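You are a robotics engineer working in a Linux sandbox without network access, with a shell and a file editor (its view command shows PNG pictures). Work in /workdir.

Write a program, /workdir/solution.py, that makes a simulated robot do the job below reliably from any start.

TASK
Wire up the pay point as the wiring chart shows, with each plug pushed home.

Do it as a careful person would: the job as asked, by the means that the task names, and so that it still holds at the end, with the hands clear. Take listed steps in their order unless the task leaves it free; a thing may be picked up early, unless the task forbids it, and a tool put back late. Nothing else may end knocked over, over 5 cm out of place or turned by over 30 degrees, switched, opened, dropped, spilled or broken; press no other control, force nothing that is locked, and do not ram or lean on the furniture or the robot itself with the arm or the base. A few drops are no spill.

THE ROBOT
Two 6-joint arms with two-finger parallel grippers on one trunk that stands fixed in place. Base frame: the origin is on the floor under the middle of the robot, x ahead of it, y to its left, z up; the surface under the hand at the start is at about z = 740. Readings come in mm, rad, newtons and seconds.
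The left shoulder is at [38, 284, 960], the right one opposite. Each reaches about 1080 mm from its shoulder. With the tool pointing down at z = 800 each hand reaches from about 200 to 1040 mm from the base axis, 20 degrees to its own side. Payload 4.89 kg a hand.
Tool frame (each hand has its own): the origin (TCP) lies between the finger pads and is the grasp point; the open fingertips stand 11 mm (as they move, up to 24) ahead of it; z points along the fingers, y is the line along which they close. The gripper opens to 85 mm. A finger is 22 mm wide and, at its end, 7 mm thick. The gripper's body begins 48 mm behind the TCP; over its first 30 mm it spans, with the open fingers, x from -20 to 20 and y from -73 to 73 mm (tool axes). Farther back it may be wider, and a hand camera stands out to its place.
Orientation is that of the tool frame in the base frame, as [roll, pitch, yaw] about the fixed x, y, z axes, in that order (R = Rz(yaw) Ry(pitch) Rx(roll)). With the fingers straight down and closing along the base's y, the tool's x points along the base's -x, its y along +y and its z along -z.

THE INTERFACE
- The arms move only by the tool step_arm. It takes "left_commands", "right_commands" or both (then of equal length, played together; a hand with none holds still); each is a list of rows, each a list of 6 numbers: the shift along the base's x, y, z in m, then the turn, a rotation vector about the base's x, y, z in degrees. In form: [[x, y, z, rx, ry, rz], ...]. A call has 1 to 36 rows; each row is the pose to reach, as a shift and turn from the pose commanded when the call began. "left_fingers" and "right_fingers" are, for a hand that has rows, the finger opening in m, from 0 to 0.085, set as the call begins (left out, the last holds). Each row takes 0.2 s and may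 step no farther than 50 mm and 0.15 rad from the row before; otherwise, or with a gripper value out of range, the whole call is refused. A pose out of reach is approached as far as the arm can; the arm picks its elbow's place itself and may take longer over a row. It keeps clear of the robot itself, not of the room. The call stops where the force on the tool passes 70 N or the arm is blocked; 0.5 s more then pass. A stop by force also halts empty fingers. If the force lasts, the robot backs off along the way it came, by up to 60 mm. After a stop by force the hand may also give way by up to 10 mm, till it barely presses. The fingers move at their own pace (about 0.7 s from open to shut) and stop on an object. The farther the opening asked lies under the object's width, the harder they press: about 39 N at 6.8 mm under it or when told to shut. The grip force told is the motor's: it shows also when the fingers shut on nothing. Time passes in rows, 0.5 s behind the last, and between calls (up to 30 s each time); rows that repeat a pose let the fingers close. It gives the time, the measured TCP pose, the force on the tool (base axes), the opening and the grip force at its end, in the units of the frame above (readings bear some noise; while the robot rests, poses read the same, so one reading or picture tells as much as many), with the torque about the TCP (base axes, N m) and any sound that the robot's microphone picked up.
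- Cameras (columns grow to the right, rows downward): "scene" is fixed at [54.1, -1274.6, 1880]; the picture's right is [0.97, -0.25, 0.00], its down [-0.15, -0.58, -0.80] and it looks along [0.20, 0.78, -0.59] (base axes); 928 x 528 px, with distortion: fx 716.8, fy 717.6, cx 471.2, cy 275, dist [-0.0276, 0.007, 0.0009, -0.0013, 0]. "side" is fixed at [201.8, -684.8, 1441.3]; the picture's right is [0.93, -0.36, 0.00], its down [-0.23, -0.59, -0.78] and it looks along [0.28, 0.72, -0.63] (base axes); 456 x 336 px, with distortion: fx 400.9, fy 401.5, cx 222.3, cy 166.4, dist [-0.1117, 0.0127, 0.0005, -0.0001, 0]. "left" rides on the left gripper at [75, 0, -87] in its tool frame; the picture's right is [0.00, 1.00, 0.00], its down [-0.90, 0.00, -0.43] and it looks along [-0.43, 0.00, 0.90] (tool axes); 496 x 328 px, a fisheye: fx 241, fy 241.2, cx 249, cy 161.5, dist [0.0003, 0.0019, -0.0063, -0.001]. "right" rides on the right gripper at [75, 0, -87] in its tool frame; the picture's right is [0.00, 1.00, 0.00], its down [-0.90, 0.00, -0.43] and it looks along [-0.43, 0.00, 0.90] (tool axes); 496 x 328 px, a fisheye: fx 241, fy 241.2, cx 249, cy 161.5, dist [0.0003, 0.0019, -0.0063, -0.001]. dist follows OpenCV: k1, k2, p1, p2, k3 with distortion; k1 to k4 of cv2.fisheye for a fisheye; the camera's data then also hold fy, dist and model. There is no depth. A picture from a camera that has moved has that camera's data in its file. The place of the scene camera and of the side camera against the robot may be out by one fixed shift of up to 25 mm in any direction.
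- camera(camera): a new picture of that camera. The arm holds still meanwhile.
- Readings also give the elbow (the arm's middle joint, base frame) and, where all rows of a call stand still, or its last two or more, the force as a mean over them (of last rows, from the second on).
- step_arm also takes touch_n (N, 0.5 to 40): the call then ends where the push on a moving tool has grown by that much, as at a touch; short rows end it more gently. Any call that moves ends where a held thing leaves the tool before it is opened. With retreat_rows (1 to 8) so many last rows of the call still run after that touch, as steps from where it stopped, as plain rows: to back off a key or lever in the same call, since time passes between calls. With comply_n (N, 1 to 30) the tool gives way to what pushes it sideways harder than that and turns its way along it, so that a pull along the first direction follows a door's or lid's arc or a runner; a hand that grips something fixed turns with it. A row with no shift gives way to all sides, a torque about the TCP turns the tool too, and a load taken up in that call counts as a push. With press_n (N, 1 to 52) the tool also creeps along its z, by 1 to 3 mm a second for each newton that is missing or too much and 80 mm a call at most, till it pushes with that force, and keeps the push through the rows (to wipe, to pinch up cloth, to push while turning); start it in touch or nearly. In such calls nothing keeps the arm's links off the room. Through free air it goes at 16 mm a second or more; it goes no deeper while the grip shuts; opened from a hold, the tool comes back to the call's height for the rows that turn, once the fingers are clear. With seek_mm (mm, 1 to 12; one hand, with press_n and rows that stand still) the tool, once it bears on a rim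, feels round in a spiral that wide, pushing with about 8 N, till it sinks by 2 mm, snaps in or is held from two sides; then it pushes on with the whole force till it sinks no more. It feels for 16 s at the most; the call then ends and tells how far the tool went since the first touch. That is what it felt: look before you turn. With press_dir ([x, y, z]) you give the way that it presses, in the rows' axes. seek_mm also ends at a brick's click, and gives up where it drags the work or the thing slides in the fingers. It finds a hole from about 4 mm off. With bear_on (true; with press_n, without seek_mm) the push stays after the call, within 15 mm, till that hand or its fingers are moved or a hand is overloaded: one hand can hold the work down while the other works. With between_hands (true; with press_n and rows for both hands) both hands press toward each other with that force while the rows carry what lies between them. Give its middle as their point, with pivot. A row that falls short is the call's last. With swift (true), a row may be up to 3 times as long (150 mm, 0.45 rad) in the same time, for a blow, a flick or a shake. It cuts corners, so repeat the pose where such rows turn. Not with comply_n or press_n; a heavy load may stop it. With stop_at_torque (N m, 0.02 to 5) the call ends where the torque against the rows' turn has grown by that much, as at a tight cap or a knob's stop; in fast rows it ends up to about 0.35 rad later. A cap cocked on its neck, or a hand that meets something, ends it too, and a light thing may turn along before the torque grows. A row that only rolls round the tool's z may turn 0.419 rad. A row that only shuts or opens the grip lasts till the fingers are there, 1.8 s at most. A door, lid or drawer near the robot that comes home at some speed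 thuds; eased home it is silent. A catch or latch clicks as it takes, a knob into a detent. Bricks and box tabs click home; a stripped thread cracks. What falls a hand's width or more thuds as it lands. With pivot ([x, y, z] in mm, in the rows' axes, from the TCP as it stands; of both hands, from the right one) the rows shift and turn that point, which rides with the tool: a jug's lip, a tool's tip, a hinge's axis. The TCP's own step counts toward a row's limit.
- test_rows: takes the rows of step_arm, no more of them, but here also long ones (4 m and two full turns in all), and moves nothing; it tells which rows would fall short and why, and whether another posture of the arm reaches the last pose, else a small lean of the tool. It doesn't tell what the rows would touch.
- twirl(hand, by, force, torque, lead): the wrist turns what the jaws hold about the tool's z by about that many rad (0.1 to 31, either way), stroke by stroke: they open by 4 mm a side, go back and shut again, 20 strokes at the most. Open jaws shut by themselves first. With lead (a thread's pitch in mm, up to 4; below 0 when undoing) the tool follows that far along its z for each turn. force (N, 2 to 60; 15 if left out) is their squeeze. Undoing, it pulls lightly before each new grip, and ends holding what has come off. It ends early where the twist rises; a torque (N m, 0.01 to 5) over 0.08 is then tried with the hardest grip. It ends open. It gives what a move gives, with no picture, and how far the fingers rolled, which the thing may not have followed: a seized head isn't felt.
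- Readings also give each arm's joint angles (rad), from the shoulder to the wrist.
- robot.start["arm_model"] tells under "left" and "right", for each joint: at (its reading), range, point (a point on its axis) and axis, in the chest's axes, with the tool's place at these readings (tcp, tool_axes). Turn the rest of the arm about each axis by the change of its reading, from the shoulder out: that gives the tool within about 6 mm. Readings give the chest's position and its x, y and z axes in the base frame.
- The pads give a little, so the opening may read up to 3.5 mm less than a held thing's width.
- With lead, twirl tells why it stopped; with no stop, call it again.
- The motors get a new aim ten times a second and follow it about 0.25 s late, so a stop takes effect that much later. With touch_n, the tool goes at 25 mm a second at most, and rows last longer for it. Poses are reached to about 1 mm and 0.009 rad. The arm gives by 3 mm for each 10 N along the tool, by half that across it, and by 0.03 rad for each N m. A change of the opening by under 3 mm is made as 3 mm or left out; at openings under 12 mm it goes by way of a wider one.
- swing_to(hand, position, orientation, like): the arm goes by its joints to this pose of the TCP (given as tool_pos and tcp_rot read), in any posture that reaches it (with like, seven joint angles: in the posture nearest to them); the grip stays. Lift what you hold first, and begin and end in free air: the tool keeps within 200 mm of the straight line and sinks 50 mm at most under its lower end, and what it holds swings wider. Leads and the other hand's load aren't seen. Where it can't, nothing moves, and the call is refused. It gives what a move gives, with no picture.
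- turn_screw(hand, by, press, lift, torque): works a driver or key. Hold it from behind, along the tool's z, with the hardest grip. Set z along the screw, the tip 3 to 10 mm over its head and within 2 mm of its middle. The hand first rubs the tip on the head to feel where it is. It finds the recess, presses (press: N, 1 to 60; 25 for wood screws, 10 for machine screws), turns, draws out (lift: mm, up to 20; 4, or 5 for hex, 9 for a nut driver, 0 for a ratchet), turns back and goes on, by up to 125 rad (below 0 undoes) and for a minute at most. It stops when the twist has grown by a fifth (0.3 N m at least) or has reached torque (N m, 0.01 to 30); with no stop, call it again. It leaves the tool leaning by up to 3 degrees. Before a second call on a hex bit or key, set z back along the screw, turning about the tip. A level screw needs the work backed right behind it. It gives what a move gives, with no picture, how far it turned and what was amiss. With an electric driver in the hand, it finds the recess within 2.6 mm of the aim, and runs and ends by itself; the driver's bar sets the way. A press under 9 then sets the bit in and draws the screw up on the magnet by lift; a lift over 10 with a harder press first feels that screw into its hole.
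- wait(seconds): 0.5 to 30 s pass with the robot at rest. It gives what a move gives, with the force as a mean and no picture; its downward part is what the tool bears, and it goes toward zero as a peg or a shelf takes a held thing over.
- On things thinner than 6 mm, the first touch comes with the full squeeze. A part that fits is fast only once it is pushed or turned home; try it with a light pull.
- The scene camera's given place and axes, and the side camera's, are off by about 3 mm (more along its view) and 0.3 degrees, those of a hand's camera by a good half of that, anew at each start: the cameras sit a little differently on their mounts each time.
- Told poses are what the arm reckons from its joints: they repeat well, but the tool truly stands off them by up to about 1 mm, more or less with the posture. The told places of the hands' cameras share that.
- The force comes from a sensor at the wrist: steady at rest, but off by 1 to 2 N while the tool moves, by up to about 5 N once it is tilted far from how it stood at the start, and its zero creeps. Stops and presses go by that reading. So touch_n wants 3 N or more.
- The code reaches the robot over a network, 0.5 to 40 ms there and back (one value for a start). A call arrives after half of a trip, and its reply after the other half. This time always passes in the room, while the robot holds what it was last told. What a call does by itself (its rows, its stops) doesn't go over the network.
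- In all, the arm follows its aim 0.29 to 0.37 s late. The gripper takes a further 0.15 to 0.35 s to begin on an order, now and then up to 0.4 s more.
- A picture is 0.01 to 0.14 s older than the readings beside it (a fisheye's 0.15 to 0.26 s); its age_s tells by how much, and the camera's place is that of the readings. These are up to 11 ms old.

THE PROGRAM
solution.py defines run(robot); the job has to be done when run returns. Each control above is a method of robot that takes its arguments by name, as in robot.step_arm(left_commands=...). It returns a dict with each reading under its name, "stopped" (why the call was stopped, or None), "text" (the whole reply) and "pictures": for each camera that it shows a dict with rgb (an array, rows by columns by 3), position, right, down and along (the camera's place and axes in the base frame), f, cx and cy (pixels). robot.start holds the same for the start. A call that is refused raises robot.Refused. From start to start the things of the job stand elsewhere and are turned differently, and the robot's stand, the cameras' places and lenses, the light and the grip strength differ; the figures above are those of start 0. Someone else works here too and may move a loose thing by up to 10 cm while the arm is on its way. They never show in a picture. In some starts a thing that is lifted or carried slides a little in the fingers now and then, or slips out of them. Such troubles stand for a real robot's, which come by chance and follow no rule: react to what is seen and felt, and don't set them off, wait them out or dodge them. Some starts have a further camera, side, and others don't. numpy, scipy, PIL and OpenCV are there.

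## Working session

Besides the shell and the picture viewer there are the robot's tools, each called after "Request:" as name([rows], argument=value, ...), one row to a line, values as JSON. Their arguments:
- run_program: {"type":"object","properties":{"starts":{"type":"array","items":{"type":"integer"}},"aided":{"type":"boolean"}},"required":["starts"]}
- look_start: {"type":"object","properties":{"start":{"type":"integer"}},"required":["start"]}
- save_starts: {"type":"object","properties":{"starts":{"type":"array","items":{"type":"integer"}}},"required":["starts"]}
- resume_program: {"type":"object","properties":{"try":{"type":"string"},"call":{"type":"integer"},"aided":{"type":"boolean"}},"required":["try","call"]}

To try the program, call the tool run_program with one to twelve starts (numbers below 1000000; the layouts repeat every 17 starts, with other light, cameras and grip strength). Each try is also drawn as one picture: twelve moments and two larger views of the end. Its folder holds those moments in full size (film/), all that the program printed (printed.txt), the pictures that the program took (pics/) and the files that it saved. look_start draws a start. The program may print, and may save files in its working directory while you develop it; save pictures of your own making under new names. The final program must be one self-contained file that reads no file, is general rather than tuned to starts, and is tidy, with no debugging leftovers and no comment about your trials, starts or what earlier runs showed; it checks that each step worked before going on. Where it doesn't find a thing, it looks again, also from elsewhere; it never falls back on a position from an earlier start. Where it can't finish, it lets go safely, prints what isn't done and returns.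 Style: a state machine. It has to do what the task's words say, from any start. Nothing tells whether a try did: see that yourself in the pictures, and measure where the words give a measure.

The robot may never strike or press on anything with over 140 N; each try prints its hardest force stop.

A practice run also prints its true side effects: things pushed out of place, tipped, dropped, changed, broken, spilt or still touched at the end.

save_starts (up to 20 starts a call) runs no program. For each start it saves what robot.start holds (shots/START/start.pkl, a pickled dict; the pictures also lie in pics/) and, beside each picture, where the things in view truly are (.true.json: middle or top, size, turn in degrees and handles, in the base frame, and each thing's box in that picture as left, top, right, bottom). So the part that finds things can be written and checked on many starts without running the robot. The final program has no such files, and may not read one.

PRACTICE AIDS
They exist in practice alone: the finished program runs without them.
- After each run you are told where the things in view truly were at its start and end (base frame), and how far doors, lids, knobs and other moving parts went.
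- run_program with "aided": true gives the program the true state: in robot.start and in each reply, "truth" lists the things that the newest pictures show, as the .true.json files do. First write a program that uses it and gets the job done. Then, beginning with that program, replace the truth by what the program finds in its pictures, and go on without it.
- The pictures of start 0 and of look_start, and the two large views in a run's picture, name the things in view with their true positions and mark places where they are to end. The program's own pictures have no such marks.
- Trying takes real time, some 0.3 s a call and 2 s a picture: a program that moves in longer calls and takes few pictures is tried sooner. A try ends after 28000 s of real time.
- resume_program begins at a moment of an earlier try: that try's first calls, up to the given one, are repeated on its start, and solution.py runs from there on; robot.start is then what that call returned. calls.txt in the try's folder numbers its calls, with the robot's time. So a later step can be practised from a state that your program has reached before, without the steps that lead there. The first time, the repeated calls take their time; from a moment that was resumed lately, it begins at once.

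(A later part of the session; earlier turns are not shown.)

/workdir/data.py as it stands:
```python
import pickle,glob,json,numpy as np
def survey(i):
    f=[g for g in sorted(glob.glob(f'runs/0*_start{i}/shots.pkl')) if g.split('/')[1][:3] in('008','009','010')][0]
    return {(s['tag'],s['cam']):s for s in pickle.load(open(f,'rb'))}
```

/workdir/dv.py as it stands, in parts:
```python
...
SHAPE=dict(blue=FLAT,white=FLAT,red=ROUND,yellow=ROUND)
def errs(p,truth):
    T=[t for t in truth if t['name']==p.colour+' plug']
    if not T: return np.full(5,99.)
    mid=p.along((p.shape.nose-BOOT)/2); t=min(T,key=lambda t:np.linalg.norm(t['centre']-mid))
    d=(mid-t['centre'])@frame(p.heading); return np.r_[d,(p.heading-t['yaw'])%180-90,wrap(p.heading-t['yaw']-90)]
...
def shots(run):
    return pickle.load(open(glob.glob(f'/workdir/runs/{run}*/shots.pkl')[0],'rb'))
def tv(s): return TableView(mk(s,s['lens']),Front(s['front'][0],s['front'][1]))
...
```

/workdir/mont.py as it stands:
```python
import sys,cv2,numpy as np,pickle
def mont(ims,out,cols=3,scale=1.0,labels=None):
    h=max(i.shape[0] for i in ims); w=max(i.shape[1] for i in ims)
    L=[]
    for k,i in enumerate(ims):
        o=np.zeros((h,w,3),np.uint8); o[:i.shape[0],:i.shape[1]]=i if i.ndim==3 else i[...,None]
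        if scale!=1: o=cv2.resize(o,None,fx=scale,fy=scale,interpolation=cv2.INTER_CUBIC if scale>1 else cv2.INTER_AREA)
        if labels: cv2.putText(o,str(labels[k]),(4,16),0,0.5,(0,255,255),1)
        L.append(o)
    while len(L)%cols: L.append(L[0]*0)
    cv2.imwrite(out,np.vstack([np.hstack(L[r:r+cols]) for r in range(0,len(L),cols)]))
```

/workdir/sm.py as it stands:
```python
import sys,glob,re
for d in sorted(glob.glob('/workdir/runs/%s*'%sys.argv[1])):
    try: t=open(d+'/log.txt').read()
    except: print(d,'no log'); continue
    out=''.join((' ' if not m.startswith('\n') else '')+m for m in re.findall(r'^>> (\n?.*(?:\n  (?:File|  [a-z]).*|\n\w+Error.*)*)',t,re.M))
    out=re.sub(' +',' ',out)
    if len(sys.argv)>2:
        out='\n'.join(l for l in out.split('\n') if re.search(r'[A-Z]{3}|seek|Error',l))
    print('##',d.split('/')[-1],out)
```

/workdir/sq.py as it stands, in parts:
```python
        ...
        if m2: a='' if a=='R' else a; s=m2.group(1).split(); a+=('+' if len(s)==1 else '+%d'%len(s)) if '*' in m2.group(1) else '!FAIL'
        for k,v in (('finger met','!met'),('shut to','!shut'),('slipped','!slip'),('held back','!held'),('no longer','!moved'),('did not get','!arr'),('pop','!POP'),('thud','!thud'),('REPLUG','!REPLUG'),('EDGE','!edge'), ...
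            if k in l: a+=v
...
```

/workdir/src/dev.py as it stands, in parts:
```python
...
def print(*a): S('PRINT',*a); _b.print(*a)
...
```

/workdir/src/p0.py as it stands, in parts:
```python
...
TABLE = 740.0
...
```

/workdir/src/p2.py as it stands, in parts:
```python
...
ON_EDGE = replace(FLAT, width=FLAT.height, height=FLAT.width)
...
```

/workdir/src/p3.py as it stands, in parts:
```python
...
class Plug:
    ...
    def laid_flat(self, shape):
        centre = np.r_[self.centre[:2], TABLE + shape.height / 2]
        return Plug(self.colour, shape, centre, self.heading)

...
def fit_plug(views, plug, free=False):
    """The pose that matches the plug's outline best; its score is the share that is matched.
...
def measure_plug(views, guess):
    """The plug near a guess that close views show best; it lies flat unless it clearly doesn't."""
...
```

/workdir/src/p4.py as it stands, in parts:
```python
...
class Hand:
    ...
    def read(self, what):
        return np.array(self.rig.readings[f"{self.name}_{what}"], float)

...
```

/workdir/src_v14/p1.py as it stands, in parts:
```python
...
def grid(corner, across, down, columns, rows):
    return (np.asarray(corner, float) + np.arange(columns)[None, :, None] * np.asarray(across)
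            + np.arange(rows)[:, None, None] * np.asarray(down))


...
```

Request:
run_program(starts=[0,4,8,9,10,11,13,14,16,12,3,6], aided=true)

```text
start 0: the program ran to its end; ended at 2887 s after 1605 calls; force stops 0; side effects: none; picture: runs/015_start0/film.png
truly, at the start (base frame, mm): blue lead middle [446.0, -218.0, 742.0]; blue plug middle [408.0, -76.0, 746.0], turned 26.0 degrees; blue plug middle [451.0, -55.0, 746.0], turned 26.0 degrees; white lead middle [428.0, 249.0, 743.0]; white plug middle [419.0, 99.0, 746.0], turned 172.0 degrees; white plug middle [466.0, 92.0, 746.0], turned 172.0 degrees; red lead middle [289.0, -166.0, 742.0]; red plug middle [241.0, -13.0, 747.0], turned 9.0 degrees; red plug middle [289.0, -5.0, 747.0], turned 9.0 degrees; yellow lead middle [353.0, 307.0, 742.0]; yellow plug middle [253.0, 182.0, 747.0], turned 150.0 degrees; yellow plug middle [294.0, 158.0, 747.0], turned 150.0 degrees; wiring chart middle [775.0, -30.0, 873.0], turned -82.0 degrees
truly, at the end (base frame, mm): blue lead middle [345.0, -52.0, 752.0]; blue plug middle [483.0, 66.0, 781.0], turned -90.0 degrees; blue plug middle [483.0, -184.0, 781.0], turned -92.0 degrees; white lead middle [373.0, 45.0, 763.0]; white plug middle [483.0, 179.0, 782.0], turned -86.0 degrees; white plug middle [483.0, 22.0, 782.0], turned -88.0 degrees; red lead middle [355.0, 142.0, 757.0]; red plug middle [484.0, 315.0, 781.0], turned -88.0 degrees; red plug middle [485.0, -22.0, 781.0], turned -91.0 degrees; yellow lead middle [362.0, -78.0, 761.0]; yellow plug middle [485.0, -65.0, 782.0], turned -93.0 degrees; yellow plug middle [323.0, -151.0, 752.0], turned -13.0 degrees
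Setback: the white lead was held back on its way
Setback: the red plug did not go into the red lead's device
Setback: the white plug is no longer where it was seen
Setback: the white plug is no longer where it was seen
Setback: the white plug did not go into the white lead's device
Setback: a finger met something beside the yellow plug
Setback: a finger met something beside the yellow plug
Setback: a finger met something beside the yellow plug
Setback: the fingers shut to 3 mm at the yellow plug
Setback: the yellow plug did not go into hub socket 4
Setback: the yellow plug did not go into the yellow lead's device
Setback: the yellow plug did not go into the yellow lead's device
Setback: the yellow plug did not go into the yellow lead's device
Setback: the yellow plug is no longer where it was seen
Setback: the yellow plug did not go into the yellow lead's device
Setback: a finger met something beside the yellow plug
Setback: a finger met something beside the yellow plug
Setback: the yellow plug did not go into the yellow lead's device
Not done: no plug in the yellow lead's device

start 4: the program ran to its end; ended at 1746 s after 1058 calls; force stops 2, the hardest at 88 N; side effects: none; picture: runs/015_start4/film.png
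truly, at the start (base frame, mm): blue lead middle [475.0, -178.0, 742.0]; blue plug middle [441.0, -33.0, 746.0], turned 21.0 degrees; blue plug middle [486.0, -16.0, 746.0], turned 21.0 degrees; white lead middle [484.0, 297.0, 742.0]; white plug middle [425.0, 150.0, 746.0], turned 167.0 degrees; white plug middle [471.0, 139.0, 746.0], turned 167.0 degrees; red lead middle [377.0, -366.0, 742.0]; red plug middle [327.0, -214.0, 747.0], turned 10.0 degrees; red plug middle [374.0, -205.0, 747.0], turned 10.0 degrees; yellow lead middle [291.0, 153.0, 742.0]; yellow plug middle [344.0, 2.0, 747.0], turned -152.0 degrees; yellow plug middle [386.0, 25.0, 747.0], turned -152.0 degrees; wiring chart middle [790.0, -93.0, 873.0], turned -89.0 degrees
truly, at the end (base frame, mm): blue lead middle [474.0, 7.0, 769.0]; blue plug middle [533.0, 66.0, 781.0], turned -89.0 degrees; blue plug middle [533.0, -183.0, 782.0], turned 85.0 degrees; white lead middle [426.0, 140.0, 757.0]; white plug middle [533.0, 23.0, 782.0], turned -92.0 degrees; white plug middle [533.0, 180.0, 782.0], turned -90.0 degrees; red lead middle [444.0, 148.0, 769.0]; red plug middle [534.0, -22.0, 782.0], turned -91.0 degrees; red plug middle [534.0, 314.0, 782.0], turned -88.0 degrees; yellow lead middle [480.0, -94.0, 770.0]; yellow plug middle [534.0, -319.0, 782.0], turned -93.0 degrees; yellow plug middle [534.0, -65.0, 782.0], turned -92.0 degrees
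Setback: the red lead was held back on its way
Setback: the red lead was held back on its way
Setback: the white plug did not go into the white lead's device
All leads are plugged in as the chart shows.

start 8: the program ran to its end; ended at 1470 s after 1190 calls; force stops 0; side effects: none; picture: runs/015_start8/film.png
truly, at the start (base frame, mm): blue lead middle [388.0, -193.0, 742.0]; blue plug middle [406.0, -36.0, 746.0], turned -15.0 degrees; blue plug middle [452.0, -48.0, 746.0], turned -15.0 degrees; white lead middle [425.0, 333.0, 742.0]; white plug middle [362.0, 199.0, 746.0], turned 146.0 degrees; white plug middle [402.0, 172.0, 746.0], turned 146.0 degrees; red lead middle [361.0, -82.0, 742.0]; red plug middle [363.0, 56.0, 747.0], turned 21.0 degrees; red plug middle [408.0, 74.0, 747.0], turned 21.0 degrees; yellow lead middle [273.0, 246.0, 742.0]; yellow plug middle [271.0, 86.0, 747.0], turned -172.0 degrees; yellow plug middle [318.0, 92.0, 747.0], turned -172.0 degrees; wiring chart middle [771.0, 57.0, 873.0], turned -84.0 degrees
truly, at the end (base frame, mm): blue lead middle [352.0, -25.0, 756.0]; blue plug middle [483.0, 116.0, 782.0], turned -89.0 degrees; blue plug middle [483.0, -135.0, 781.0], turned -90.0 degrees; white lead middle [344.0, 93.0, 750.0]; white plug middle [477.0, 61.0, 746.0], turned -67.0 degrees; white plug middle [483.0, 230.0, 782.0], turned -89.0 degrees; red lead middle [355.0, 198.0, 756.0]; red plug middle [485.0, 365.0, 782.0], turned -89.0 degrees; red plug middle [485.0, 28.0, 782.0], turned -89.0 degrees; yellow lead middle [369.0, -93.0, 758.0]; yellow plug middle [485.0, -270.0, 782.0], turned -90.0 degrees; yellow plug middle [484.0, -16.0, 782.0], turned -93.0 degrees
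Setback: the fingers shut to 0 mm at the white plug
Setback: the fingers shut to 0 mm at the white plug
Setback: the fingers shut to 0 mm at the white plug
Setback: no plug was found that can be taken
Setback: no plug was found that can be taken
Setback: no plug was found that can be taken
Setback: no plug was found that can be taken
Not done: no plug in hub socket 2

start 9: the program ran to its end; ended at 1315 s after 1011 calls; force stops 0; side effects: pay red lead a on the floor; pay red lead b on the floor; picture: runs/015_start9/film.png
truly, at the start (base frame, mm): blue lead middle [541.0, -290.0, 773.0]; blue plug middle [458.0, -175.0, 746.0], turned 39.0 degrees; blue plug middle [495.0, -145.0, 746.0], turned 39.0 degrees; white lead middle [453.0, 301.0, 742.0]; white plug middle [400.0, 162.0, 746.0], turned 152.0 degrees; white plug middle [442.0, 139.0, 746.0], turned 152.0 degrees; red lead middle [390.0, -281.0, 742.0]; red plug middle [336.0, -131.0, 747.0], turned 11.0 degrees; red plug middle [383.0, -121.0, 747.0], turned 11.0 degrees; yellow lead middle [359.0, 154.0, 742.0]; yellow plug middle [336.0, -5.0, 747.0], turned 180.0 degrees; yellow plug middle [384.0, -5.0, 747.0], turned 180.0 degrees; wiring chart middle [798.0, 31.0, 873.0], turned -87.0 degrees
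truly, at the end (base frame, mm): blue lead middle [483.0, -147.0, 763.0]; blue plug middle [532.0, 61.0, 782.0], turned -76.0 degrees; blue plug middle [533.0, -185.0, 782.0], turned -90.0 degrees; white lead middle [382.0, 98.0, 755.0]; white plug middle [532.0, 24.0, 782.0], turned -95.0 degrees; white plug middle [533.0, 180.0, 782.0], turned -90.0 degrees; red lead middle [539.0, 560.0, 5.0]; red plug middle [390.0, 491.0, 8.0], turned 163.0 degrees; red plug middle [502.0, 693.0, 7.0], turned 59.0 degrees; yellow lead middle [407.0, -191.0, 756.0]; yellow plug middle [535.0, -66.0, 782.0], turned -90.0 degrees; yellow plug middle [535.0, -320.0, 782.0], turned -90.0 degrees
Setback: the fingers shut to 2 mm at the red plug
Setback: no plug was found that can be taken
Setback: the red plug is no longer where it was seen
Setback: the fingers shut to 18 mm at the red plug
Setback: the red plug is no longer where it was seen
Setback: the red plug is no longer where it was seen
Setback: no plug was found that can be taken
Setback: no plug was found that can be taken
Setback: no plug was found that can be taken
Setback: no plug was found that can be taken
Not done: no plug in the red lead's device, hub socket 3

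start 10: the program ran to its end; ended at 297 s after 243 calls; force stops 0; side effects: none; picture: runs/015_start10/film.png
truly, at the start (base frame, mm): blue lead middle [429.0, -353.0, 742.0]; blue plug middle [432.0, -194.0, 746.0], turned -10.0 degrees; blue plug middle [479.0, -202.0, 746.0], turned -10.0 degrees; white lead middle [479.0, 44.0, 742.0]; white plug middle [416.0, -101.0, 746.0], turned 165.0 degrees; white plug middle [462.0, -113.0, 746.0], turned 165.0 degrees; red lead middle [315.0, -297.0, 742.0]; red plug middle [320.0, -137.0, 747.0], turned -10.0 degrees; red plug middle [367.0, -145.0, 747.0], turned -10.0 degrees; yellow lead middle [318.0, 111.0, 742.0]; yellow plug middle [282.0, -45.0, 747.0], turned 175.0 degrees; yellow plug middle [330.0, -49.0, 747.0], turned 175.0 degrees; wiring chart middle [847.0, -179.0, 873.0], turned -88.0 degrees
truly, at the end (base frame, mm): blue lead middle [396.0, -142.0, 756.0]; blue plug middle [533.0, -33.0, 782.0], turned -92.0 degrees; blue plug middle [533.0, -284.0, 782.0], turned -91.0 degrees; white lead middle [454.0, 31.0, 747.0]; white plug middle [408.0, -102.0, 746.0], turned -172.0 degrees; white plug middle [441.0, 84.0, 750.0], turned 120.0 degrees; red lead middle [317.0, -288.0, 742.0]; red plug middle [338.0, -123.0, 747.0], turned -15.0 degrees; red plug middle [367.0, -145.0, 747.0], turned -10.0 degrees; yellow lead middle [318.0, 111.0, 742.0]; yellow plug middle [282.0, -45.0, 747.0], turned 175.0 degrees; yellow plug middle [330.0, -49.0, 747.0], turned 175.0 degrees
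0.085
Setback: a move was refused: 0.0851 is not a number from 0 to 0.085
Setback: a move was refused: 0.0851 is not a number from 0 to 0.085
Setback: a move was refused: 0.0851 is not a number from 0 to 0.085
Setback: a move was refused: 0.0851 is not a number from 0 to 0.085
Setback: a move was refused: 0.0851 is not a number from 0 to 0.085
Setback: a move was refused: 0.0851 is not a number from 0 to 0.085
Setback: a move was refused: 0.0851 is not a number from 0 to 0.085
Setback: a move was refused: 0.0851 is not a number from 0 to 0.085
Setback: a move was refused: 0.0851 is not a number from 0 to 0.085
Setback: a move was refused: 0.0851 is not a number from 0 to 0.085
Setback: a move was refused: 0.0851 is not a number from 0 to 0.085
Setback: a move was refused: 0.0851 is not a number from 0 to 0.085
Setback: a move was refused: 0.0851 is not a number from 0 to 0.085
Setback: a move was refused: 0.0851 is not a number from 0 to 0.085
Setback: a move was refused: 0.0851 is not a number from 0 to 0.085
Setback: a move was refused: 0.0851 is not a number from 0 to 0.085
Setback: a move was refused: 0.0851 is not a number from 0 to 0.085
Setback: a move was refused: 0.0851 is not a number from 0 to 0.085
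Setback: a move was refused: 0.0851 is not a number from 0 to 0.085
Setback: a move was refused: 0.0851 is not a number from 0 to 0.085
Setback: a move was refused: 0.0851 is not a number from 0 to 0.085
Setback: a move was refused: 0.0851 is not a number from 0 to 0.085
Setback: a move was refused: 0.0851 is not a number from 0 to 0.085
Setback: a move was refused: 0.0851 is not a number from 0 to 0.085
Setback: a move was refused: 0.0851 is not a number from 0 to 0.085
Setback: a move was refused: 0.0851 is not a number from 0 to 0.085
Setback: a move was refused: 0.0851 is not a number from 0 to 0.085
Setback: a move was refused: 0.0851 is not a number from 0 to 0.085
Setback: a move was refused: 0.0851 is not a number from 0 to 0.085
Setback: a move was refused: 0.0851 is not a number from 0 to 0.085
Setback: a move was refused: 0.0851 is not a number from 0 to 0.085
Setback: a move was refused: 0.0851 is not a number from 0 to 0.085
Setback: a move was refused: 0.0851 is not a number from 0 to 0.085
Setback: a move was refused: 0.0851 is not a number from 0 to 0.085
Setback: a hand did not get where it was sent
Not done: no plug in the red lead's device, the white lead's device, hub socket 2, hub socket 3, hub socket 4, the yellow lead's device

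start 11: the program ran to its end; ended at 2179 s after 1565 calls; force stops 0; side effects: none; picture: runs/015_start11/film.png
truly, at the start (base frame, mm): blue lead middle [381.0, -219.0, 742.0]; blue plug middle [415.0, -64.0, 746.0], turned -21.0 degrees; blue plug middle [460.0, -81.0, 746.0], turned -21.0 degrees; white lead middle [479.0, 182.0, 742.0]; white plug middle [438.0, 39.0, 746.0], turned 156.0 degrees; white plug middle [482.0, 19.0, 746.0], turned 156.0 degrees; red lead middle [254.0, -247.0, 729.0]; red plug middle [275.0, -89.0, 747.0], turned -22.0 degrees; red plug middle [323.0, -107.0, 747.0], turned -22.0 degrees; yellow lead middle [378.0, 277.0, 742.0]; yellow plug middle [317.0, 129.0, 747.0], turned 166.0 degrees; yellow plug middle [364.0, 118.0, 747.0], turned 166.0 degrees; wiring chart middle [784.0, -65.0, 873.0], turned -89.0 degrees
truly, at the end (base frame, mm): blue lead middle [413.0, -106.0, 759.0]; blue plug middle [533.0, -235.0, 781.0], turned -90.0 degrees; blue plug middle [533.0, 15.0, 782.0], turned -87.0 degrees; white lead middle [383.0, 37.0, 760.0]; white plug middle [533.0, -28.0, 781.0], turned -90.0 degrees; white plug middle [533.0, 130.0, 782.0], turned -90.0 degrees; red lead middle [306.0, -90.0, 685.0]; red plug middle [236.0, -97.0, 449.0], turned -1.0 degrees; red plug middle [533.0, -73.0, 782.0], turned 90.0 degrees; yellow lead middle [342.0, 9.0, 734.0]; yellow plug middle [223.0, 18.0, 556.0], turned 147.0 degrees; yellow plug middle [534.0, -115.0, 782.0], turned -91.0 degrees
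Setback: the red plug is no longer where it was seen
Setback: the red plug is no longer where it was seen
Setback: the red plug is no longer where it was seen
Setback: the red plug is no longer where it was seen
Setback: a finger met something beside the blue plug
Setback: the red plug is no longer where it was seen
Setback: the red plug is no longer where it was seen
Setback: the red plug is no longer where it was seen
Setback: the red plug is no longer where it was seen
Setback: the red plug is no longer where it was seen
Setback: the red plug is no longer where it was seen
Not done: no plug in the red lead's device, the yellow lead's device

start 13: the program ran to its end; ended at 1788 s after 1041 calls; force stops 1, the hardest at 102 N; side effects: none; picture: runs/015_start13/film.png
truly, at the start (base frame, mm): blue lead middle [299.0, -279.0, 742.0]; blue plug middle [355.0, -128.0, 746.0], turned -27.0 degrees; blue plug middle [394.0, -156.0, 746.0], turned -29.0 degrees; white lead middle [411.0, 111.0, 743.0]; white plug middle [384.0, -23.0, 746.0], turned 148.0 degrees; white plug middle [425.0, -48.0, 746.0], turned 148.0 degrees; red lead middle [242.0, -255.0, 744.0]; red plug middle [231.0, -96.0, 747.0], turned -6.0 degrees; red plug middle [279.0, -99.0, 747.0], turned -5.0 degrees; yellow lead middle [370.0, 212.0, 742.0]; yellow plug middle [380.0, 52.0, 747.0], turned -168.0 degrees; yellow plug middle [427.0, 62.0, 747.0], turned -168.0 degrees; wiring chart middle [766.0, 105.0, 873.0], turned -89.0 degrees
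truly, at the end (base frame, mm): blue lead middle [405.0, -94.0, 761.0]; blue plug middle [483.0, -184.0, 782.0], turned -94.0 degrees; blue plug middle [483.0, 65.0, 782.0], turned -88.0 degrees; white lead middle [377.0, 88.0, 760.0]; white plug middle [348.0, 24.0, 755.0], turned -15.0 degrees; white plug middle [483.0, 179.0, 782.0], turned 92.0 degrees; red lead middle [358.0, 151.0, 754.0]; red plug middle [485.0, 315.0, 782.0], turned -90.0 degrees; red plug middle [484.0, -22.0, 781.0], turned -91.0 degrees; yellow lead middle [410.0, -103.0, 765.0]; yellow plug middle [484.0, -319.0, 781.0], turned -92.0 degrees; yellow plug middle [484.0, -66.0, 782.0], turned -91.0 degrees
Setback: the yellow plug did not go into the yellow lead's device
Setback: the white lead was held back on its way
Setback: the left hand did not get where it was sent
Setback: a finger met something beside the blue plug
Setback: the white plug did not go into the white lead's device
Setback: the fingers shut to 20 mm at the white plug
Setback: the fingers shut to 20 mm at the white plug
Setback: the white plug did not go into hub socket 2
Setback: a finger met something beside the white plug
Setback: the left hand did not get where it was sent
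Setback: the left hand did not get where it was sent
Setback: the left hand did not get where it was sent
Setback: the left hand did not get where it was sent
Setback: the left hand did not get where it was sent
Setback: the left hand did not get where it was sent
Setback: the left hand did not get where it was sent
Setback: the left hand did not get where it was sent
Setback: the left hand did not get where it was sent
Setback: the left hand did not get where it was sent
Setback: the left hand did not get where it was sent
Setback: the left hand did not get where it was sent
Setback: the left hand did not get where it was sent
Setback: the left hand did not get where it was sent
Setback: a hand did not get where it was sent
Not done: no plug in hub socket 2

start 14: the program ran to its end; ended at 872 s after 484 calls; force stops 3, the hardest at 73 N; side effects: none; picture: runs/015_start14/film.png
truly, at the start (base frame, mm): blue lead middle [300.0, -176.0, 743.0]; blue plug middle [374.0, -35.0, 746.0], turned -37.0 degrees; blue plug middle [412.0, -65.0, 746.0], turned -36.0 degrees; white lead middle [362.0, 256.0, 742.0]; white plug middle [384.0, 99.0, 746.0], turned -163.0 degrees; white plug middle [430.0, 112.0, 746.0], turned -163.0 degrees; red lead middle [284.0, -293.0, 743.0]; red plug middle [282.0, -133.0, 747.0], turned -12.0 degrees; red plug middle [328.0, -140.0, 747.0], turned -2.0 degrees; yellow lead middle [312.0, 148.0, 742.0]; yellow plug middle [273.0, 6.0, 747.0], turned 153.0 degrees; yellow plug middle [316.0, -16.0, 747.0], turned 153.0 degrees; wiring chart middle [763.0, 10.0, 873.0], turned -88.0 degrees
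truly, at the end (base frame, mm): blue lead middle [380.0, -96.0, 759.0]; blue plug middle [482.0, 14.0, 782.0], turned -83.0 degrees; blue plug middle [483.0, -234.0, 782.0], turned -93.0 degrees; white lead middle [333.0, 53.0, 753.0]; white plug middle [483.0, -28.0, 782.0], turned -90.0 degrees; white plug middle [483.0, 130.0, 781.0], turned -90.0 degrees; red lead middle [379.0, 51.0, 761.0]; red plug middle [484.0, 264.0, 782.0], turned -88.0 degrees; red plug middle [484.0, -72.0, 783.0], turned 85.0 degrees; yellow lead middle [358.0, -232.0, 757.0]; yellow plug middle [485.0, -370.0, 782.0], turned -91.0 degrees; yellow plug middle [485.0, -116.0, 782.0], turned -90.0 degrees
Setback: the yellow plug did not go into the yellow lead's device
Setback: the blue plug did not go into the blue lead's device
Setback: the yellow plug did not go into the yellow lead's device
Setback: a finger met something beside the red plug
All leads are plugged in as the chart shows.

start 16: the program ran to its end; ended at 3022 s after 1880 calls; force stops 1, the hardest at 77 N; side effects: none; picture: runs/015_start16/film.png
truly, at the start (base frame, mm): blue lead middle [470.0, -353.0, 742.0]; blue plug middle [513.0, -201.0, 746.0], turned -24.0 degrees; blue plug middle [557.0, -220.0, 746.0], turned -24.0 degrees; white lead middle [506.0, 174.0, 743.0]; white plug middle [464.0, 38.0, 746.0], turned 147.0 degrees; white plug middle [504.0, 12.0, 746.0], turned 147.0 degrees; red lead middle [402.0, -222.0, 742.0]; red plug middle [420.0, -63.0, 747.0], turned -15.0 degrees; red plug middle [467.0, -75.0, 747.0], turned -15.0 degrees; yellow lead middle [482.0, 317.0, 742.0]; yellow plug middle [440.0, 163.0, 747.0], turned 173.0 degrees; yellow plug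 middle [488.0, 157.0, 747.0], turned 173.0 degrees; wiring chart middle [875.0, -84.0, 873.0], turned -91.0 degrees
truly, at the end (base frame, mm): blue lead middle [414.0, -83.0, 754.0]; blue plug middle [421.0, 98.0, 748.0], turned 59.0 degrees; blue plug middle [583.0, -234.0, 782.0], turned -92.0 degrees; white lead middle [440.0, 24.0, 752.0]; white plug middle [583.0, -28.0, 781.0], turned -90.0 degrees; white plug middle [583.0, 130.0, 781.0], turned -89.0 degrees; red lead middle [465.0, 90.0, 755.0]; red plug middle [584.0, 265.0, 782.0], turned -91.0 degrees; red plug middle [584.0, -71.0, 782.0], turned -91.0 degrees; yellow lead middle [365.0, -64.0, 685.0]; yellow plug middle [299.0, -50.0, 450.0], turned 167.0 degrees; yellow plug middle [584.0, -116.0, 782.0], turned -91.0 degrees
Setback: the red plug did not go into hub socket 3
Not done: no plug in hub socket 1, the yellow lead's device

start 12: the program ran to its end; ended at 785 s after 425 calls; force stops 0; side effects: none; picture: runs/015_start12/film.png
truly, at the start (base frame, mm): blue lead middle [406.0, -228.0, 742.0]; blue plug middle [357.0, -87.0, 746.0], turned 26.0 degrees; blue plug middle [400.0, -66.0, 746.0], turned 26.0 degrees; white lead middle [342.0, 229.0, 742.0]; white plug middle [316.0, 74.0, 746.0], turned 175.0 degrees; white plug middle [360.0, 70.0, 746.0], turned 178.0 degrees; red lead middle [241.0, -198.0, 742.0]; red plug middle [253.0, -38.0, 747.0], turned -13.0 degrees; red plug middle [300.0, -49.0, 747.0], turned -13.0 degrees; yellow lead middle [317.0, 297.0, 744.0]; yellow plug middle [246.0, 152.0, 747.0], turned 161.0 degrees; yellow plug middle [264.0, 151.0, 747.0], turned 157.0 degrees; wiring chart middle [750.0, 73.0, 873.0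], turned -87.0 degrees
truly, at the end (base frame, mm): blue lead middle [341.0, 8.0, 754.0]; blue plug middle [483.0, 116.0, 781.0], turned -90.0 degrees; blue plug middle [482.0, -133.0, 781.0], turned -96.0 degrees; white lead middle [361.0, 172.0, 753.0]; white plug middle [483.0, 229.0, 782.0], turned -87.0 degrees; white plug middle [483.0, 72.0, 782.0], turned -90.0 degrees; red lead middle [354.0, 200.0, 758.0]; red plug middle [485.0, 365.0, 782.0], turned -90.0 degrees; red plug middle [485.0, 28.0, 782.0], turned -90.0 degrees; yellow lead middle [341.0, -138.0, 760.0]; yellow plug middle [483.0, -16.0, 782.0], turned 89.0 degrees; yellow plug middle [485.0, -270.0, 782.0], turned 91.0 degrees
Setback: the white plug did not go into hub socket 2
Setback: a finger met something beside the yellow plug
All leads are plugged in as the chart shows.

start 3: the program ran to its end; ended at 910 s after 493 calls; force stops 3, the hardest at 74 N; side effects: none; picture: runs/015_start3/film.png
truly, at the start (base frame, mm): blue lead middle [383.0, -91.0, 743.0]; blue plug middle [415.0, 63.0, 746.0], turned -13.0 degrees; blue plug middle [460.0, 48.0, 746.0], turned -21.0 degrees; white lead middle [434.0, 392.0, 742.0]; white plug middle [405.0, 236.0, 746.0], turned 178.0 degrees; white plug middle [453.0, 234.0, 746.0], turned 178.0 degrees; red lead middle [330.0, -120.0, 743.0]; red plug middle [278.0, 31.0, 747.0], turned 12.0 degrees; red plug middle [324.0, 39.0, 747.0], turned 7.0 degrees; yellow lead middle [286.0, 271.0, 742.0]; yellow plug middle [318.0, 114.0, 747.0], turned -160.0 degrees; yellow plug middle [363.0, 131.0, 747.0], turned -160.0 degrees; wiring chart middle [752.0, -5.0, 873.0], turned -87.0 degrees
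truly, at the end (base frame, mm): blue lead middle [349.0, -31.0, 757.0]; blue plug middle [483.0, 116.0, 782.0], turned -89.0 degrees; blue plug middle [483.0, -134.0, 782.0], turned -91.0 degrees; white lead middle [344.0, 159.0, 755.0]; white plug middle [483.0, 229.0, 781.0], turned -88.0 degrees; white plug middle [483.0, 73.0, 781.0], turned -93.0 degrees; red lead middle [386.0, 156.0, 759.0]; red plug middle [485.0, 365.0, 782.0], turned -90.0 degrees; red plug middle [484.0, 28.0, 783.0], turned 80.0 degrees; yellow lead middle [352.0, -108.0, 758.0]; yellow plug middle [484.0, -269.0, 781.0], turned -92.0 degrees; yellow plug middle [484.0, -16.0, 782.0], turned -90.0 degrees
Setback: the white plug did not go into the white lead's device
Setback: the yellow plug did not go into the yellow lead's device
Setback: the red plug did not go into the red lead's device
All leads are plugged in as the chart shows.

start 6: the program ran to its end; ended at 1867 s after 1046 calls; force stops 0; side effects: none; picture: runs/015_start6/film.png
truly, at the start (base frame, mm): blue lead middle [417.0, -157.0, 742.0]; blue plug middle [417.0, 1.0, 746.0], turned -9.0 degrees; blue plug middle [464.0, -6.0, 746.0], turned -9.0 degrees; white lead middle [367.0, 153.0, 742.0]; white plug middle [319.0, 2.0, 746.0], turned 171.0 degrees; white plug middle [367.0, -5.0, 746.0], turned 171.0 degrees; red lead middle [252.0, -240.0, 742.0]; red plug middle [243.0, -80.0, 747.0], turned -6.0 degrees; red plug middle [291.0, -85.0, 747.0], turned -6.0 degrees; yellow lead middle [305.0, 357.0, 742.0]; yellow plug middle [280.0, 199.0, 747.0], turned 179.0 degrees; yellow plug middle [328.0, 198.0, 747.0], turned 179.0 degrees; wiring chart middle [768.0, -133.0,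 873.0], turned -85.0 degrees
truly, at the end (base frame, mm): blue lead middle [359.0, -59.0, 753.0]; blue plug middle [483.0, -185.0, 781.0], turned -90.0 degrees; blue plug middle [482.0, 65.0, 781.0], turned -85.0 degrees; white lead middle [405.0, 161.0, 757.0]; white plug middle [482.0, 24.0, 782.0], turned -96.0 degrees; white plug middle [483.0, 180.0, 782.0], turned -90.0 degrees; red lead middle [395.0, 153.0, 762.0]; red plug middle [485.0, -22.0, 782.0], turned -91.0 degrees; red plug middle [485.0, 315.0, 782.0], turned -90.0 degrees; yellow lead middle [449.0, -217.0, 762.0]; yellow plug middle [485.0, -66.0, 782.0], turned -89.0 degrees; yellow plug middle [484.0, -320.0, 781.0], turned -90.0 degrees
Setback: the yellow plug did not go into the yellow lead's device
Setback: the yellow plug did not go into the yellow lead's device
Setback: the yellow plug did not go into the yellow lead's device
Setback: the yellow plug did not go into the yellow lead's device
Setback: the red plug did not go into hub socket 3
Setback: a finger met something beside the yellow plug
Setback: the yellow plug did not go into the yellow lead's device
Setback: the yellow plug did not go into the yellow lead's device
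Setback: the yellow plug did not go into the yellow lead's device
All leads are plugged in as the chart shows.
```

```bash
cd /workdir; sed -i "s/('EDGE','!edge')/('EDGE','!edge'),('BIAS-','~-'),('BIAS1','~+'),('BIAS7','~+'),('BIAS8','~+'),('BIAS9','~+'),('FORCED','~F')/" sq.py; python sq.py 015 | sed -E 's/#[0-9]+//g' | cut -c1-620
```

```text
015_start0 wB bB b+ bH~F b+ wR!held!thud~- r!FAIL~+ r+~+ r+ wR!moved wR!moved wR^!FAIL~+ w+ w+ yP^ yH!met yP yH!met yH!met yB!shut yP^ yP y!FAIL y+ yP y!FAIL~+ yH~F y!FAIL~+ yH^ y!FAIL~+ yB yR!moved y!FAIL yH^ yH^ yB^ yP yP!met yH!met yH^ yH y!FAIL yH^~F yH^~F yB^ yB^ yB^ yB^ yH^~F yB^ yB^ yB^ yB^ yB^ yH^~F yB^ yB^ yB^ yB^ yH^~F yB^ yB^!NOTDONE END t2887 real4915
015_start10 b+ b+ w!FAIL~+ wH!shut wB!shut wH^!arr!NOTDONE!refused END t297 real539
015_start11 w+2 wH~F w+ bH~F b+ b+2~- y+2~- r+3!thud~- rB^ rB^!moved rB^ rH^~F rB^!moved rB^!POP!REPLUG rD rR^+3~- rB^!moved rB^!moved rD^ rD^ rD rD^ rP^h!POP!REPLUG bB bR!met bB b+ b+ rB^!moved rD rB^ rD^ rD rB^ rD rB^!moved rD^ rB^!moved rB^!moved rB^!moved rB^ rB^+!POP!REPLUG~- rD rB^ rD rD^ rD^ rD^ rD yD^ yD rD yD yD^ yD^ yD yD^ yD^ rD^ rD^ rB^ rD rD^ rB^!moved rD^ rB^ rD rD^ rB^!NOTDONE END t2179 real2679
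015_start12 bH~F b+5~+ b+ w!FAIL~- wB^ wR^+3~+ w+ r+ r+ yH^!met yP^ yP y+5~- yB y+ END t785 real1387
015_start13 wH~F y+ yP y!FAIL~+ y+ bH~F wR!held!arr~+!FORCE bH r+ rP rH~F r+3~- b+3~+ bH!met~F b+7 wR^!FAIL wB w+ wH~F wH^!shut~F wB^!shut wN^~F wD!edge wD wD!edge wD!edge wD!edge wD!edge wD wD!edge wD^!edge wP^h!POP!REPLUG w+ wH^!edge wR wB w!FAIL wP^!met wH^!edge wR^ wH^!edge~F wB^!arr!edge!NOTDONE END t1788 real3053
015_start14 w+ w+ y!FAIL~+ b!FAIL~+ bR^+ b+~- yB y!FAIL~+ yB y+ yH~F y+3~- rH!met~F rB r+ rP rR^+ END t872 real1761
015_start16 b+2 bH~F b+ w+ w+ y+3!thud~- r!FAIL~- rH^~F rB^ rH^~F rB^ rR^+ rP!POP!REPLUG bN^ r+ yD bD bN^h bN^h bP^h yD^ bD bN^h bN^h bP^h bD yD^ bN^h bP^h yD^ bD bN^h bN^h bP^h!POP!REPLUG rP bB^ r+ bB^ bB^ bB^ bB!edge bB!edge bR bH^!edge~F bB!edge bB!edge bB!edge bB!edge bB!edge bB!edge bB!edge bB!edge bH!edge~F bH!edge~F bH!edge~F bB!edge bH!edge~F bB!edge bB!edge bB!edge bB!edge bB!edge bB!edge bB!edge bB!edge bB!edge bB!thud!edge bH!edge~F bB!edge bB!edge bB!edge bB!edge bB!edge bB!edge bB!edge bB!edge bH!edge~F bB!edge bB!edge!NOTDONE END t3022 real4314
015_start3 b+3 b+ wB^ wR^!FAIL~+ w+ w+ y!FAIL~+ y+5~+ yP yR^+2 rH!thud~F r!FAIL~+ r+ rH rH~F rH^~F r+2~- END t910 real1706
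015_start4 b+6~+ b+ w+ w+10~- yB y+~+ yH y+3~- rP rP rP rP rP rP rP rP rP rP rP rP rP rP rP rP rP rP rP rP rP r+ rR!held rR!held!POP!thud rB!REPLUG b+5 r+!POP!REPLUG bH^ wN!RAKE b+3~+ wB wH^ w+ END t1746 real2761
015_start6 bB b+ b+~- y!FAIL~+ wH wR^+3~- wD^ yH^~F y!FAIL~+ y!FAIL yH^ y!FAIL~+ rP r+ wD yH^~F y+ rH wD^ r!FAIL~- wD^ r+ wD!edge wD^!edge wD^ wD^!edge wD^ wD^ wD^!edge yD^ wD!edge yD^ yH!met wH w+ yP y!FAIL~+ y!FAIL y!FAIL yB^ yR^+ END t1867 real2812
015_start8 rH~F b+2 b+ w+ w+ r+ r+ y+ yP yB^!POP!REPLUG wB!shut wN yH~F wB!shut wN y+2~- wB!shut wN!RAKE wN!RAKE wN!RAKE wN wD!edge wD^!edge wD!edge wD!edge wD^!edge wD^!edge!none wN wD!edge wD^!edge wD^!edge wD^!edge wD!edge wD!edge wD!edge wD!edge wD!none wN wD!edge wD!edge wD^!edge wD^!edge wD!edge wD!edge wD!edge wD^!edge!none wN wD!edge wD!edge wD!edge wD^!edge wD!edge wD!edge wD!edge wD^!none!NOTDONE END t1470 real2194
015_start9 bB b+ bP b+3 r+ rB!shut yP w+ w+5~- y+ y+ rN^h rD rD^ rD rD rD^ rD^ rD rD rD^ rD rD^!none rD rB^ rD^ rN^h rB^!moved rB^!shut rD^ rD rD rD^ rD rD^ rD rD rB^!moved rB^!moved rD rB^!POP!thud!REPLUG!none!NOTDONE END t1315 real1769
```

```bash
cd /workdir; python sm.py 015 | grep -E " ins (30|-)" | grep -vE "ins 30\* " | sed -E 's/^(#[0-9]+) t[0-9]+ (.)[a-z]+ .*->(hub|dev).* ready [^ ]* [^ ]* \([-0-9]*,([-0-9,]*)\).*(w[0-9.]+) z[-0-9.]+/\1 \2 \3 \4 \5/; s/ PRINT.*//; s/SW /S/g; s/inhand//' | cut -c1-105 | awk '{print}' | head -70
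```

```text
#166 r dev 12,0 w13.7 BIAS9 (-0.3,0.1,0.1) 0,10 ins 30 SSSSSSSS40 - z-4,9
#289 w dev 16,0 w16.7 BIAS10 (-3.9,0.5,-0.2) 0,16 ins 30 seek 30 SSSSSSSS40 - z-2,34
#551 y hub 12,0 w13.7 (-2.9,0.1,1.7) 2,-7 ins 30 SSSSSSSS40 - z-3,-5
#648 y dev 12,0 w13.1 BIAS9 (-0.0,0.4,0.0) -44,9 ins 30 seek 30 SSSSSSSS40 - z-4,9
#713 y dev 12,0 w13.1 BIAS8 (-0.5,0.0,0.9) 12,14 ins 30 seek 30 SSSSSSSS40 - z-7,49
#776 y dev 12,0 w13.7 BIAS8 (-0.8,-0.3,4.2) -52,25 ins 30 SSSSSSSS40 - z-1,61
#869 y dev 12,0 w13.1 (-1.5,0.4,-0.3) 0,0 ins 30 SSSSSSSS40 - z-4,0
#1084 y dev 12,0 w13.7 (-4.9,0.6,2.1) -15,-9 ins 30 SSSSSSSS40 - z-5,-25
#66 w dev 12,0 w17.1 BIAS9 (0.1,-0.5,-0.4) 0,13 ins 30 seek 30 SSSSSSSS40 - z-3,7
#16 w dev 12,6 w17.7 (-0.3,-0.4,-0.0) -1,0 ins 30 SW* z0,0
#141 b hub 12,0 w16.8 BIAS-10 (2.2,-0.2,2.9) 0,-10 ins 30 SW* z3,-8
#167 y hub 12,0 w13.6 BIAS-11 (1.5,-0.2,2.6) 0,-11 ins 30 SW* z1,-4
#195 r hub 12,0 w13.6 BIAS-13 HEARD carry #214 ['heard: thud'] (1.5,-0.2,2.1) -33,-13 ins 30 SSW* z1,-4
#393 r hub 12,0 w13.3 BIAS-10 (2.2,-0.2,2.8) -56,-14 ins 30 SSW* z2,-5
#40 b dev 12,0 w17.2 BIAS11 (-0.1,-0.4,-0.3) 0,14 ins 30 seek 30 SSW* z-3,9
#97 w hub 12,0 w17.2 BIAS-11 (-0.0,0.2,0.9) 0,-12 ins 30 seek 30 SSSSSSSS40 - z2,-55
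#163 w dev 12,0 w17.2 BIAS9 (-1.2,0.1,2.7) 0,2 ins 30 seek 30* z-1,3
#335 y hub 12,0 w13.6 BIAS-12 (1.2,-0.5,2.0) -1,-13 ins 30 SSSSW* z1,-4
#87 y dev 12,0 w13.6 BIAS9 (-0.6,-0.4,-0.1) 1,9 ins 30 SSSSSSSS40 - z-6,15
#296 r hub 12,0 w13.6 BIAS-11 (0.5,0.0,2.2) 3,-13 ins 30 SSW* z2,-5
#325 b dev 12,0 w17.1 BIAS7 (0.2,0.4,1.0) 1,5 ins 30 seek 30* z-2,4
#371 b hub 12,12 w17.7 (1.2,-1.3,0.2) -2,1 ins 30 SSSSSSW* z1,-2
#404 w dev 22,0 w17.1 (3.2,-0.0,0.7) 0,13 ins 30 SSSSSSSS40 - z-3,58
#846 w hub 12,0 w17.1 (5.2,1.1,-2.2) 1,0 ins 30 seek 30 SSSSSSSS40 - z-6,-38
#108 b dev 12,0 w16.8 BIAS9 (0.7,0.3,0.3) 0,10 ins 30 seek 30 SSSSSSSS40 - z-14,34
#222 y dev 12,0 w13.2 BIAS11 (0.5,-0.4,0.4) -18,10 ins 30 SSSSSSSS40 - z-10,29
#333 y hub 12,0 w13.2 BIAS-10 (1.4,0.3,2.4) 2,-12 ins 30 SSW* z0,0
#16 b dev 12,-12 w18.0 (0.6,0.5,0.4) 2,0 ins 30 SW* z0,0
#146 y hub 12,0 w13.6 BIAS-13 HEARD carry #165 ['heard: thud'] (2.1,-0.3,2.6) 0,-13 ins 30 SSW* z1,-4
#174 r hub 12,0 w13.6 BIAS-13 (2.5,-0.0,1.4) 0,-13 ins 30 SSSSSSSS40 - z10,-71
#16 b dev 12,-12 w18.0 (-0.3,0.1,0.1) 2,0 ins 30 SSW* z-1,1
#94 w dev 12,0 w16.8 BIAS7 (-1.9,-0.1,1.4) 0,10 ins 30 seek 30 SSSSSSSS40 - z-8,18
#186 y dev 12,0 w13.5 BIAS8 (0.5,-0.3,-0.3) 0,9 ins 30 SSSSSSSS40 - z-4,9
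#226 y dev 12,0 w13.2 BIAS9 (-0.6,0.4,0.4) 1,8 ins 30 seek 30 SSW* z-1,4
#276 y hub 12,0 w13.2 (0.7,-0.0,0.9) 1,-6 ins 30 SW* z2,-5
#325 r dev 12,0 w13.5 BIAS11 (0.1,0.6,1.1) 14,13 ins 30 SSSSSSSS40 - z-8,47
#458 r hub 12,0 w13.5 BIAS-9 (1.4,0.1,2.2) -22,-9 ins 30 SW* z1,-4 ins r-1.0/0.89 w-1.5/0.82 b-2.2/0.89 w
#16 b dev 12,-6 w17.5 BIAS10 (0.6,0.6,-0.1) 2,10 ins 30 seek 30 SSSW* z-3,8
#99 w hub 12,0 w16.8 BIAS-11 (0.3,0.2,2.9) 0,-11 ins 30 SSSSSSSS40* z1,-4
#206 y hub 12,0 w13.7 BIAS-9 (0.4,-0.1,3.8) -1,-13 ins 30 SSW* z1,-3
#812 b dev 12,6 w17.5 (0.7,-0.5,-0.0) -1,0 ins 30 seek 30 SSW* z-1,3
#948 b dev 12,0 w17.3 BIAS8 (1.5,-0.2,1.6) -1,6 ins 30 seek 30* z-3,7
#90 y dev 12,0 w13.7 BIAS10 (-0.3,-0.5,0.0) -1,10 ins 30 SSSSSSSS40 - z-5,48
#153 w hub 12,0 w17.2 BIAS-10 (0.9,-1.2,4.9) -1,-13 ins 30 SSW* z3,-8
#217 y dev 12,0 w13.7 BIAS8 (-0.9,-0.2,2.9) 2,22 ins 30 SSSSSSSS40 - z-2,54
#255 y dev 12,0 w13.3 (-0.5,-0.2,3.2) 0,14 ins 30 SSSSSSSS40 - z1,52
#317 y dev 12,0 w13.3 BIAS7 (-1.0,-0.4,2.7) 4,22 ins 30 SSSSSSSS40 - z-2,53
#499 r hub 12,0 w13.3 BIAS-11 (1.5,-0.2,2.6) -2,-14 ins 30 seek 30 SSSSSSSS40 - z4,-15
#860 y dev 12,0 w13.7 BIAS11 (-2.2,0.0,0.2) -1,11 ins 30 SSSSSSSS40 - z-9,45
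#900 y dev 12,0 w13.7 (-1.3,-0.9,2.2) 0,13 ins 30 SSSSSSSS40 - z-2,48
#939 y dev 12,0 w13.3 (-0.1,-0.5,2.9) -2,15 ins 30 SSSSSSSS40 - z-1,52
#40 b dev 12,-12 w18.0 (-0.3,0.1,0.6) 2,0 ins 30 SW* z0,-1
#371 y hub 12,0 w13.5 BIAS-9 (1.2,-0.6,2.6) -20,-10 ins 30 SW* z2,-5
#87 b dev 12,0 w16.9 (2.5,-0.1,0.2) 0,5 ins 30 seek 30* z0,0
#210 w hub 12,0 w17.3 BIAS-12 (-0.1,0.3,2.9) -1,-13 ins 30 seek 30 SSW* z3,-9
```

```bash
cd /workdir; cat > t10.py <<'E'
import re,glob,numpy as np
rows=[]
for d in sorted(glob.glob('runs/01[45]_start*')):
    t=open(d+'/log.txt').read()
    for rnd in t.split('== find')[1:]:
        m=re.search(r'>> inhand\(([-\d.]+),([-\d.]+),([-\d.]+)\) (-?\d+),(-?\d+)',rnd)
        if not m or '== grasp' not in rnd: continue
        e=re.search(r'>> (0\.\d+) (.*?)err\(([-\d.]+),([-\d.]+),([-\d.]+)\) (-?\d+) pitch(-?\d+)',rnd); b=re.search(r'BIAS(-?\d+)',rnd); b=int(b.group(1)) if b else 0
        est=re.search(r'RAISED\(([-\d.]+),([-\d.]+)',e.group(2)); est=float(est.group(2)) if est and '015' in d else 0
        g=rnd[rnd.index('== grasp'):rnd.index('== carry')]; gl=re.findall(r', (\d+)\)',g); pg=int(gl[-1])-90 if gl else 99
        col=re.search(r'>> \n#(\d+) t\d+ (\w)',rnd)
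        rows.append((d[5:8]+'_'+d[14:],col.group(1),col.group(2),int(e.group(7)),round(est),pg,int(m.group(5))-b+round(est),m.group(1),m.group(3),b))
print(len(rows))
print('run n col | table est grasp carried | dx dz')
L=[' '.join(map(str,r[:3]))+' | %d e%d g%d c%d | %s %s'%r[3:9] for r in rows if max(abs(r[3]),abs(r[5]),abs(r[6]),abs(r[4]))>=5]
for i in range(0,len(L),2): print('   '.join('%-48s'%x for x in L[i:i+2]))
E
python t10.py
```

```text
188
run n col | table est grasp carried | dx dz
014_0 490 y | -10 e0 g-9 c-9 | 0.0 1.4             014_12 112 w | 0 e0 g0 c7 | 0.4 0.4             
014_12 574 y | -11 e0 g-11 c-12 | 2.9 2.4          014_15 157 r | 5 e0 g5 c5 | -0.3 1.1            
014_2 280 y | -7 e0 g-7 c-7 | -0.5 2.1             014_3 347 r | -11 e0 g-11 c-11 | 1.7 2.6        
014_5 228 y | -14 e0 g-14 c-14 | -1.0 3.2          014_6 156 w | -13 e0 g-13 c-13 | -0.9 3.3       
015_0 289 w | 10 e4 g0 c10 | -3.9 -0.2             015_0 551 y | -7 e0 g-7 c-7 | -2.9 1.7          
015_0 713 y | 6 e0 g6 c6 | -0.5 0.9                015_0 776 y | 18 e0 g17 c17 | -0.8 4.2          
015_0 1084 y | -10 e0 g-9 c-9 | -4.9 2.1           015_11 393 r | -8 e-4 g-7 c-8 | 2.2 2.8         
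015_11 659 b | -6 e0 g-6 c-6 | 1.1 1.3             015_12 163 w | -15 e-7 g-15 c-14 | -1.2 2.7     
015_13 404 w | 0 e10 g0 c23 | 3.2 0.7              015_14 66 y | 0 e0 g0 c-17 | -1.3 -0.5          
015_14 148 b | 10 e8 g10 c13 | 1.6 -0.2            015_14 450 r | -15 e-9 g-14 c-13 | 0.3 0.4      
015_16 308 r | -16 e-13 g-16 c-16 | 0.3 -0.3       015_16 883 r | -8 e0 g-7 c-5 | -0.2 2.2         
015_3 94 w | -12 e-14 g-12 c-11 | -1.9 1.4         015_3 161 w | -11 e0 g-11 c-6 | 0.5 1.9         
015_3 276 y | -18 e-12 g-17 c-18 | 0.7 0.9         015_4 206 y | -6 e0 g-3 c-4 | 0.4 3.8           
015_4 696 r | -6 e0 g-6 c-6 | 0.7 1.7              015_4 948 b | -9 e0 g-3 c-2 | 1.5 1.6           
015_6 153 w | -18 e-14 g-17 c-17 | 0.9 4.9         015_6 217 y | 13 e0 g13 c14 | -0.9 2.9          
015_6 255 y | 15 e0 g14 c14 | -0.5 3.2             015_6 317 y | 15 e0 g15 c15 | -1.0 2.7          
015_6 900 y | 13 e0 g13 c13 | -1.3 2.2             015_6 939 y | 15 e0 g15 c15 | -0.1 2.9          
015_6 1012 y | 16 e12 g16 c16 | -0.7 0.3           015_9 87 b | 0 e0 g2 c5 | 2.5 0.2               
```

```bash
cd /workdir; cat > mk3.py <<'E'
# cache triples of close views with a true plug near the guess
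from dv import *
import glob,pickle,sys
out=[]
for d in sorted(glob.glob('runs/%s_start*'%sys.argv[1])):
    r=d.split('/')[-1]; SH=shots(r); last=None; i=0
    while i<len(SH)-2:
        T=SH[i:i+3]
        if not all(s['tag']=='examine' for s in T): i+=1; continue
        i+=3; a=T[0]; g=a['plug']; P=[t for s in T for t in s['truth'] if t['name']==a['colour']+' plug']
        if not P: continue
        t=min(P,key=lambda t:np.linalg.norm(np.array(t['centre'])-g[0]))
        if np.linalg.norm(np.array(t['centre'])-g[0])>30 or t['centre'][2]<744 or t['centre'][2]>775: continue
        key=(a['colour'],tuple(np.round(np.array(t['centre'])/4)))
        if key==last: continue
        last=key; out.append(dict(run=r,n=a['n'],shots=T,true=t))
print(len(out)); pickle.dump(out,open('tri%s.pkl'%sys.argv[1],'wb'))
E
python mk3.py 015; cat > t11.py <<'E'
from dv import *
import pickle,multiprocessing as mp
D=pickle.load(open('tri015.pkl','rb'))
def one(i):
    c=D[i]; V=[tv(s) for s in c['shots']]; a=c['shots'][0]; g=Plug(a['colour'],SHAPE[a['colour']],a['plug'][0],a['plug'][1]); t=c['true']
    p=measure_plug(V,g); f=fit_plug(V,fit_plug(V,p,free=True),free=True); l=fit_plug(V,p.laid_flat(p.shape))
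    return i,g.colour[0],p.shape is ON_EDGE,t['tilt']-90,t['centre'][2]-TABLE-p.shape.height/2,f.pitch,f.raised,f.roll,f.score,l.score,errs(f,[t])[:3]
R=mp.Pool(2).map(one,range(0,len(D)))
pickle.dump(R,open('r11.pkl','wb'))
import matplotlib; matplotlib.use('Agg'); import matplotlib.pyplot as plt
fig,ax=plt.subplots(1,3,figsize=(15,5)); col=dict(b='b',r='r',y='orange',w='gray')
for r in R:
    if r[2]: continue
    m='o' if r[8]>.82 else 'x'
    ax[0].plot(r[3],r[5],m,c=col[r[1]],ms=4); ax[1].plot(r[4],r[6],m,c=col[r[1]],ms=4); ax[2].plot(r[3],r[8]-r[9],m,c=col[r[1]],ms=4)
for a,t in zip(ax,('pitch','raised','score gain')): a.grid(); a.set_title(t)
ax[0].set_xlim(-30,30);ax[0].set_ylim(-30,30);ax[1].set_xlim(-2,14);ax[1].set_ylim(-4,14);ax[2].set_ylim(-.02,.1);ax[2].set_xlim(-30,30)
plt.tight_layout(); plt.savefig('v/a.png',dpi=80)
E
OMP_NUM_THREADS=1 timeout 570 python t11.py
```

```text
293Traceback (most recent call last):
  File "/workdir/t11.py", line 10, in <module>
    import matplotlib; matplotlib.use('Agg'); import matplotlib.pyplot as plt
    ^^^^^^^^^^^^^^^^^
ModuleNotFoundError: No module named 'matplotlib'
```

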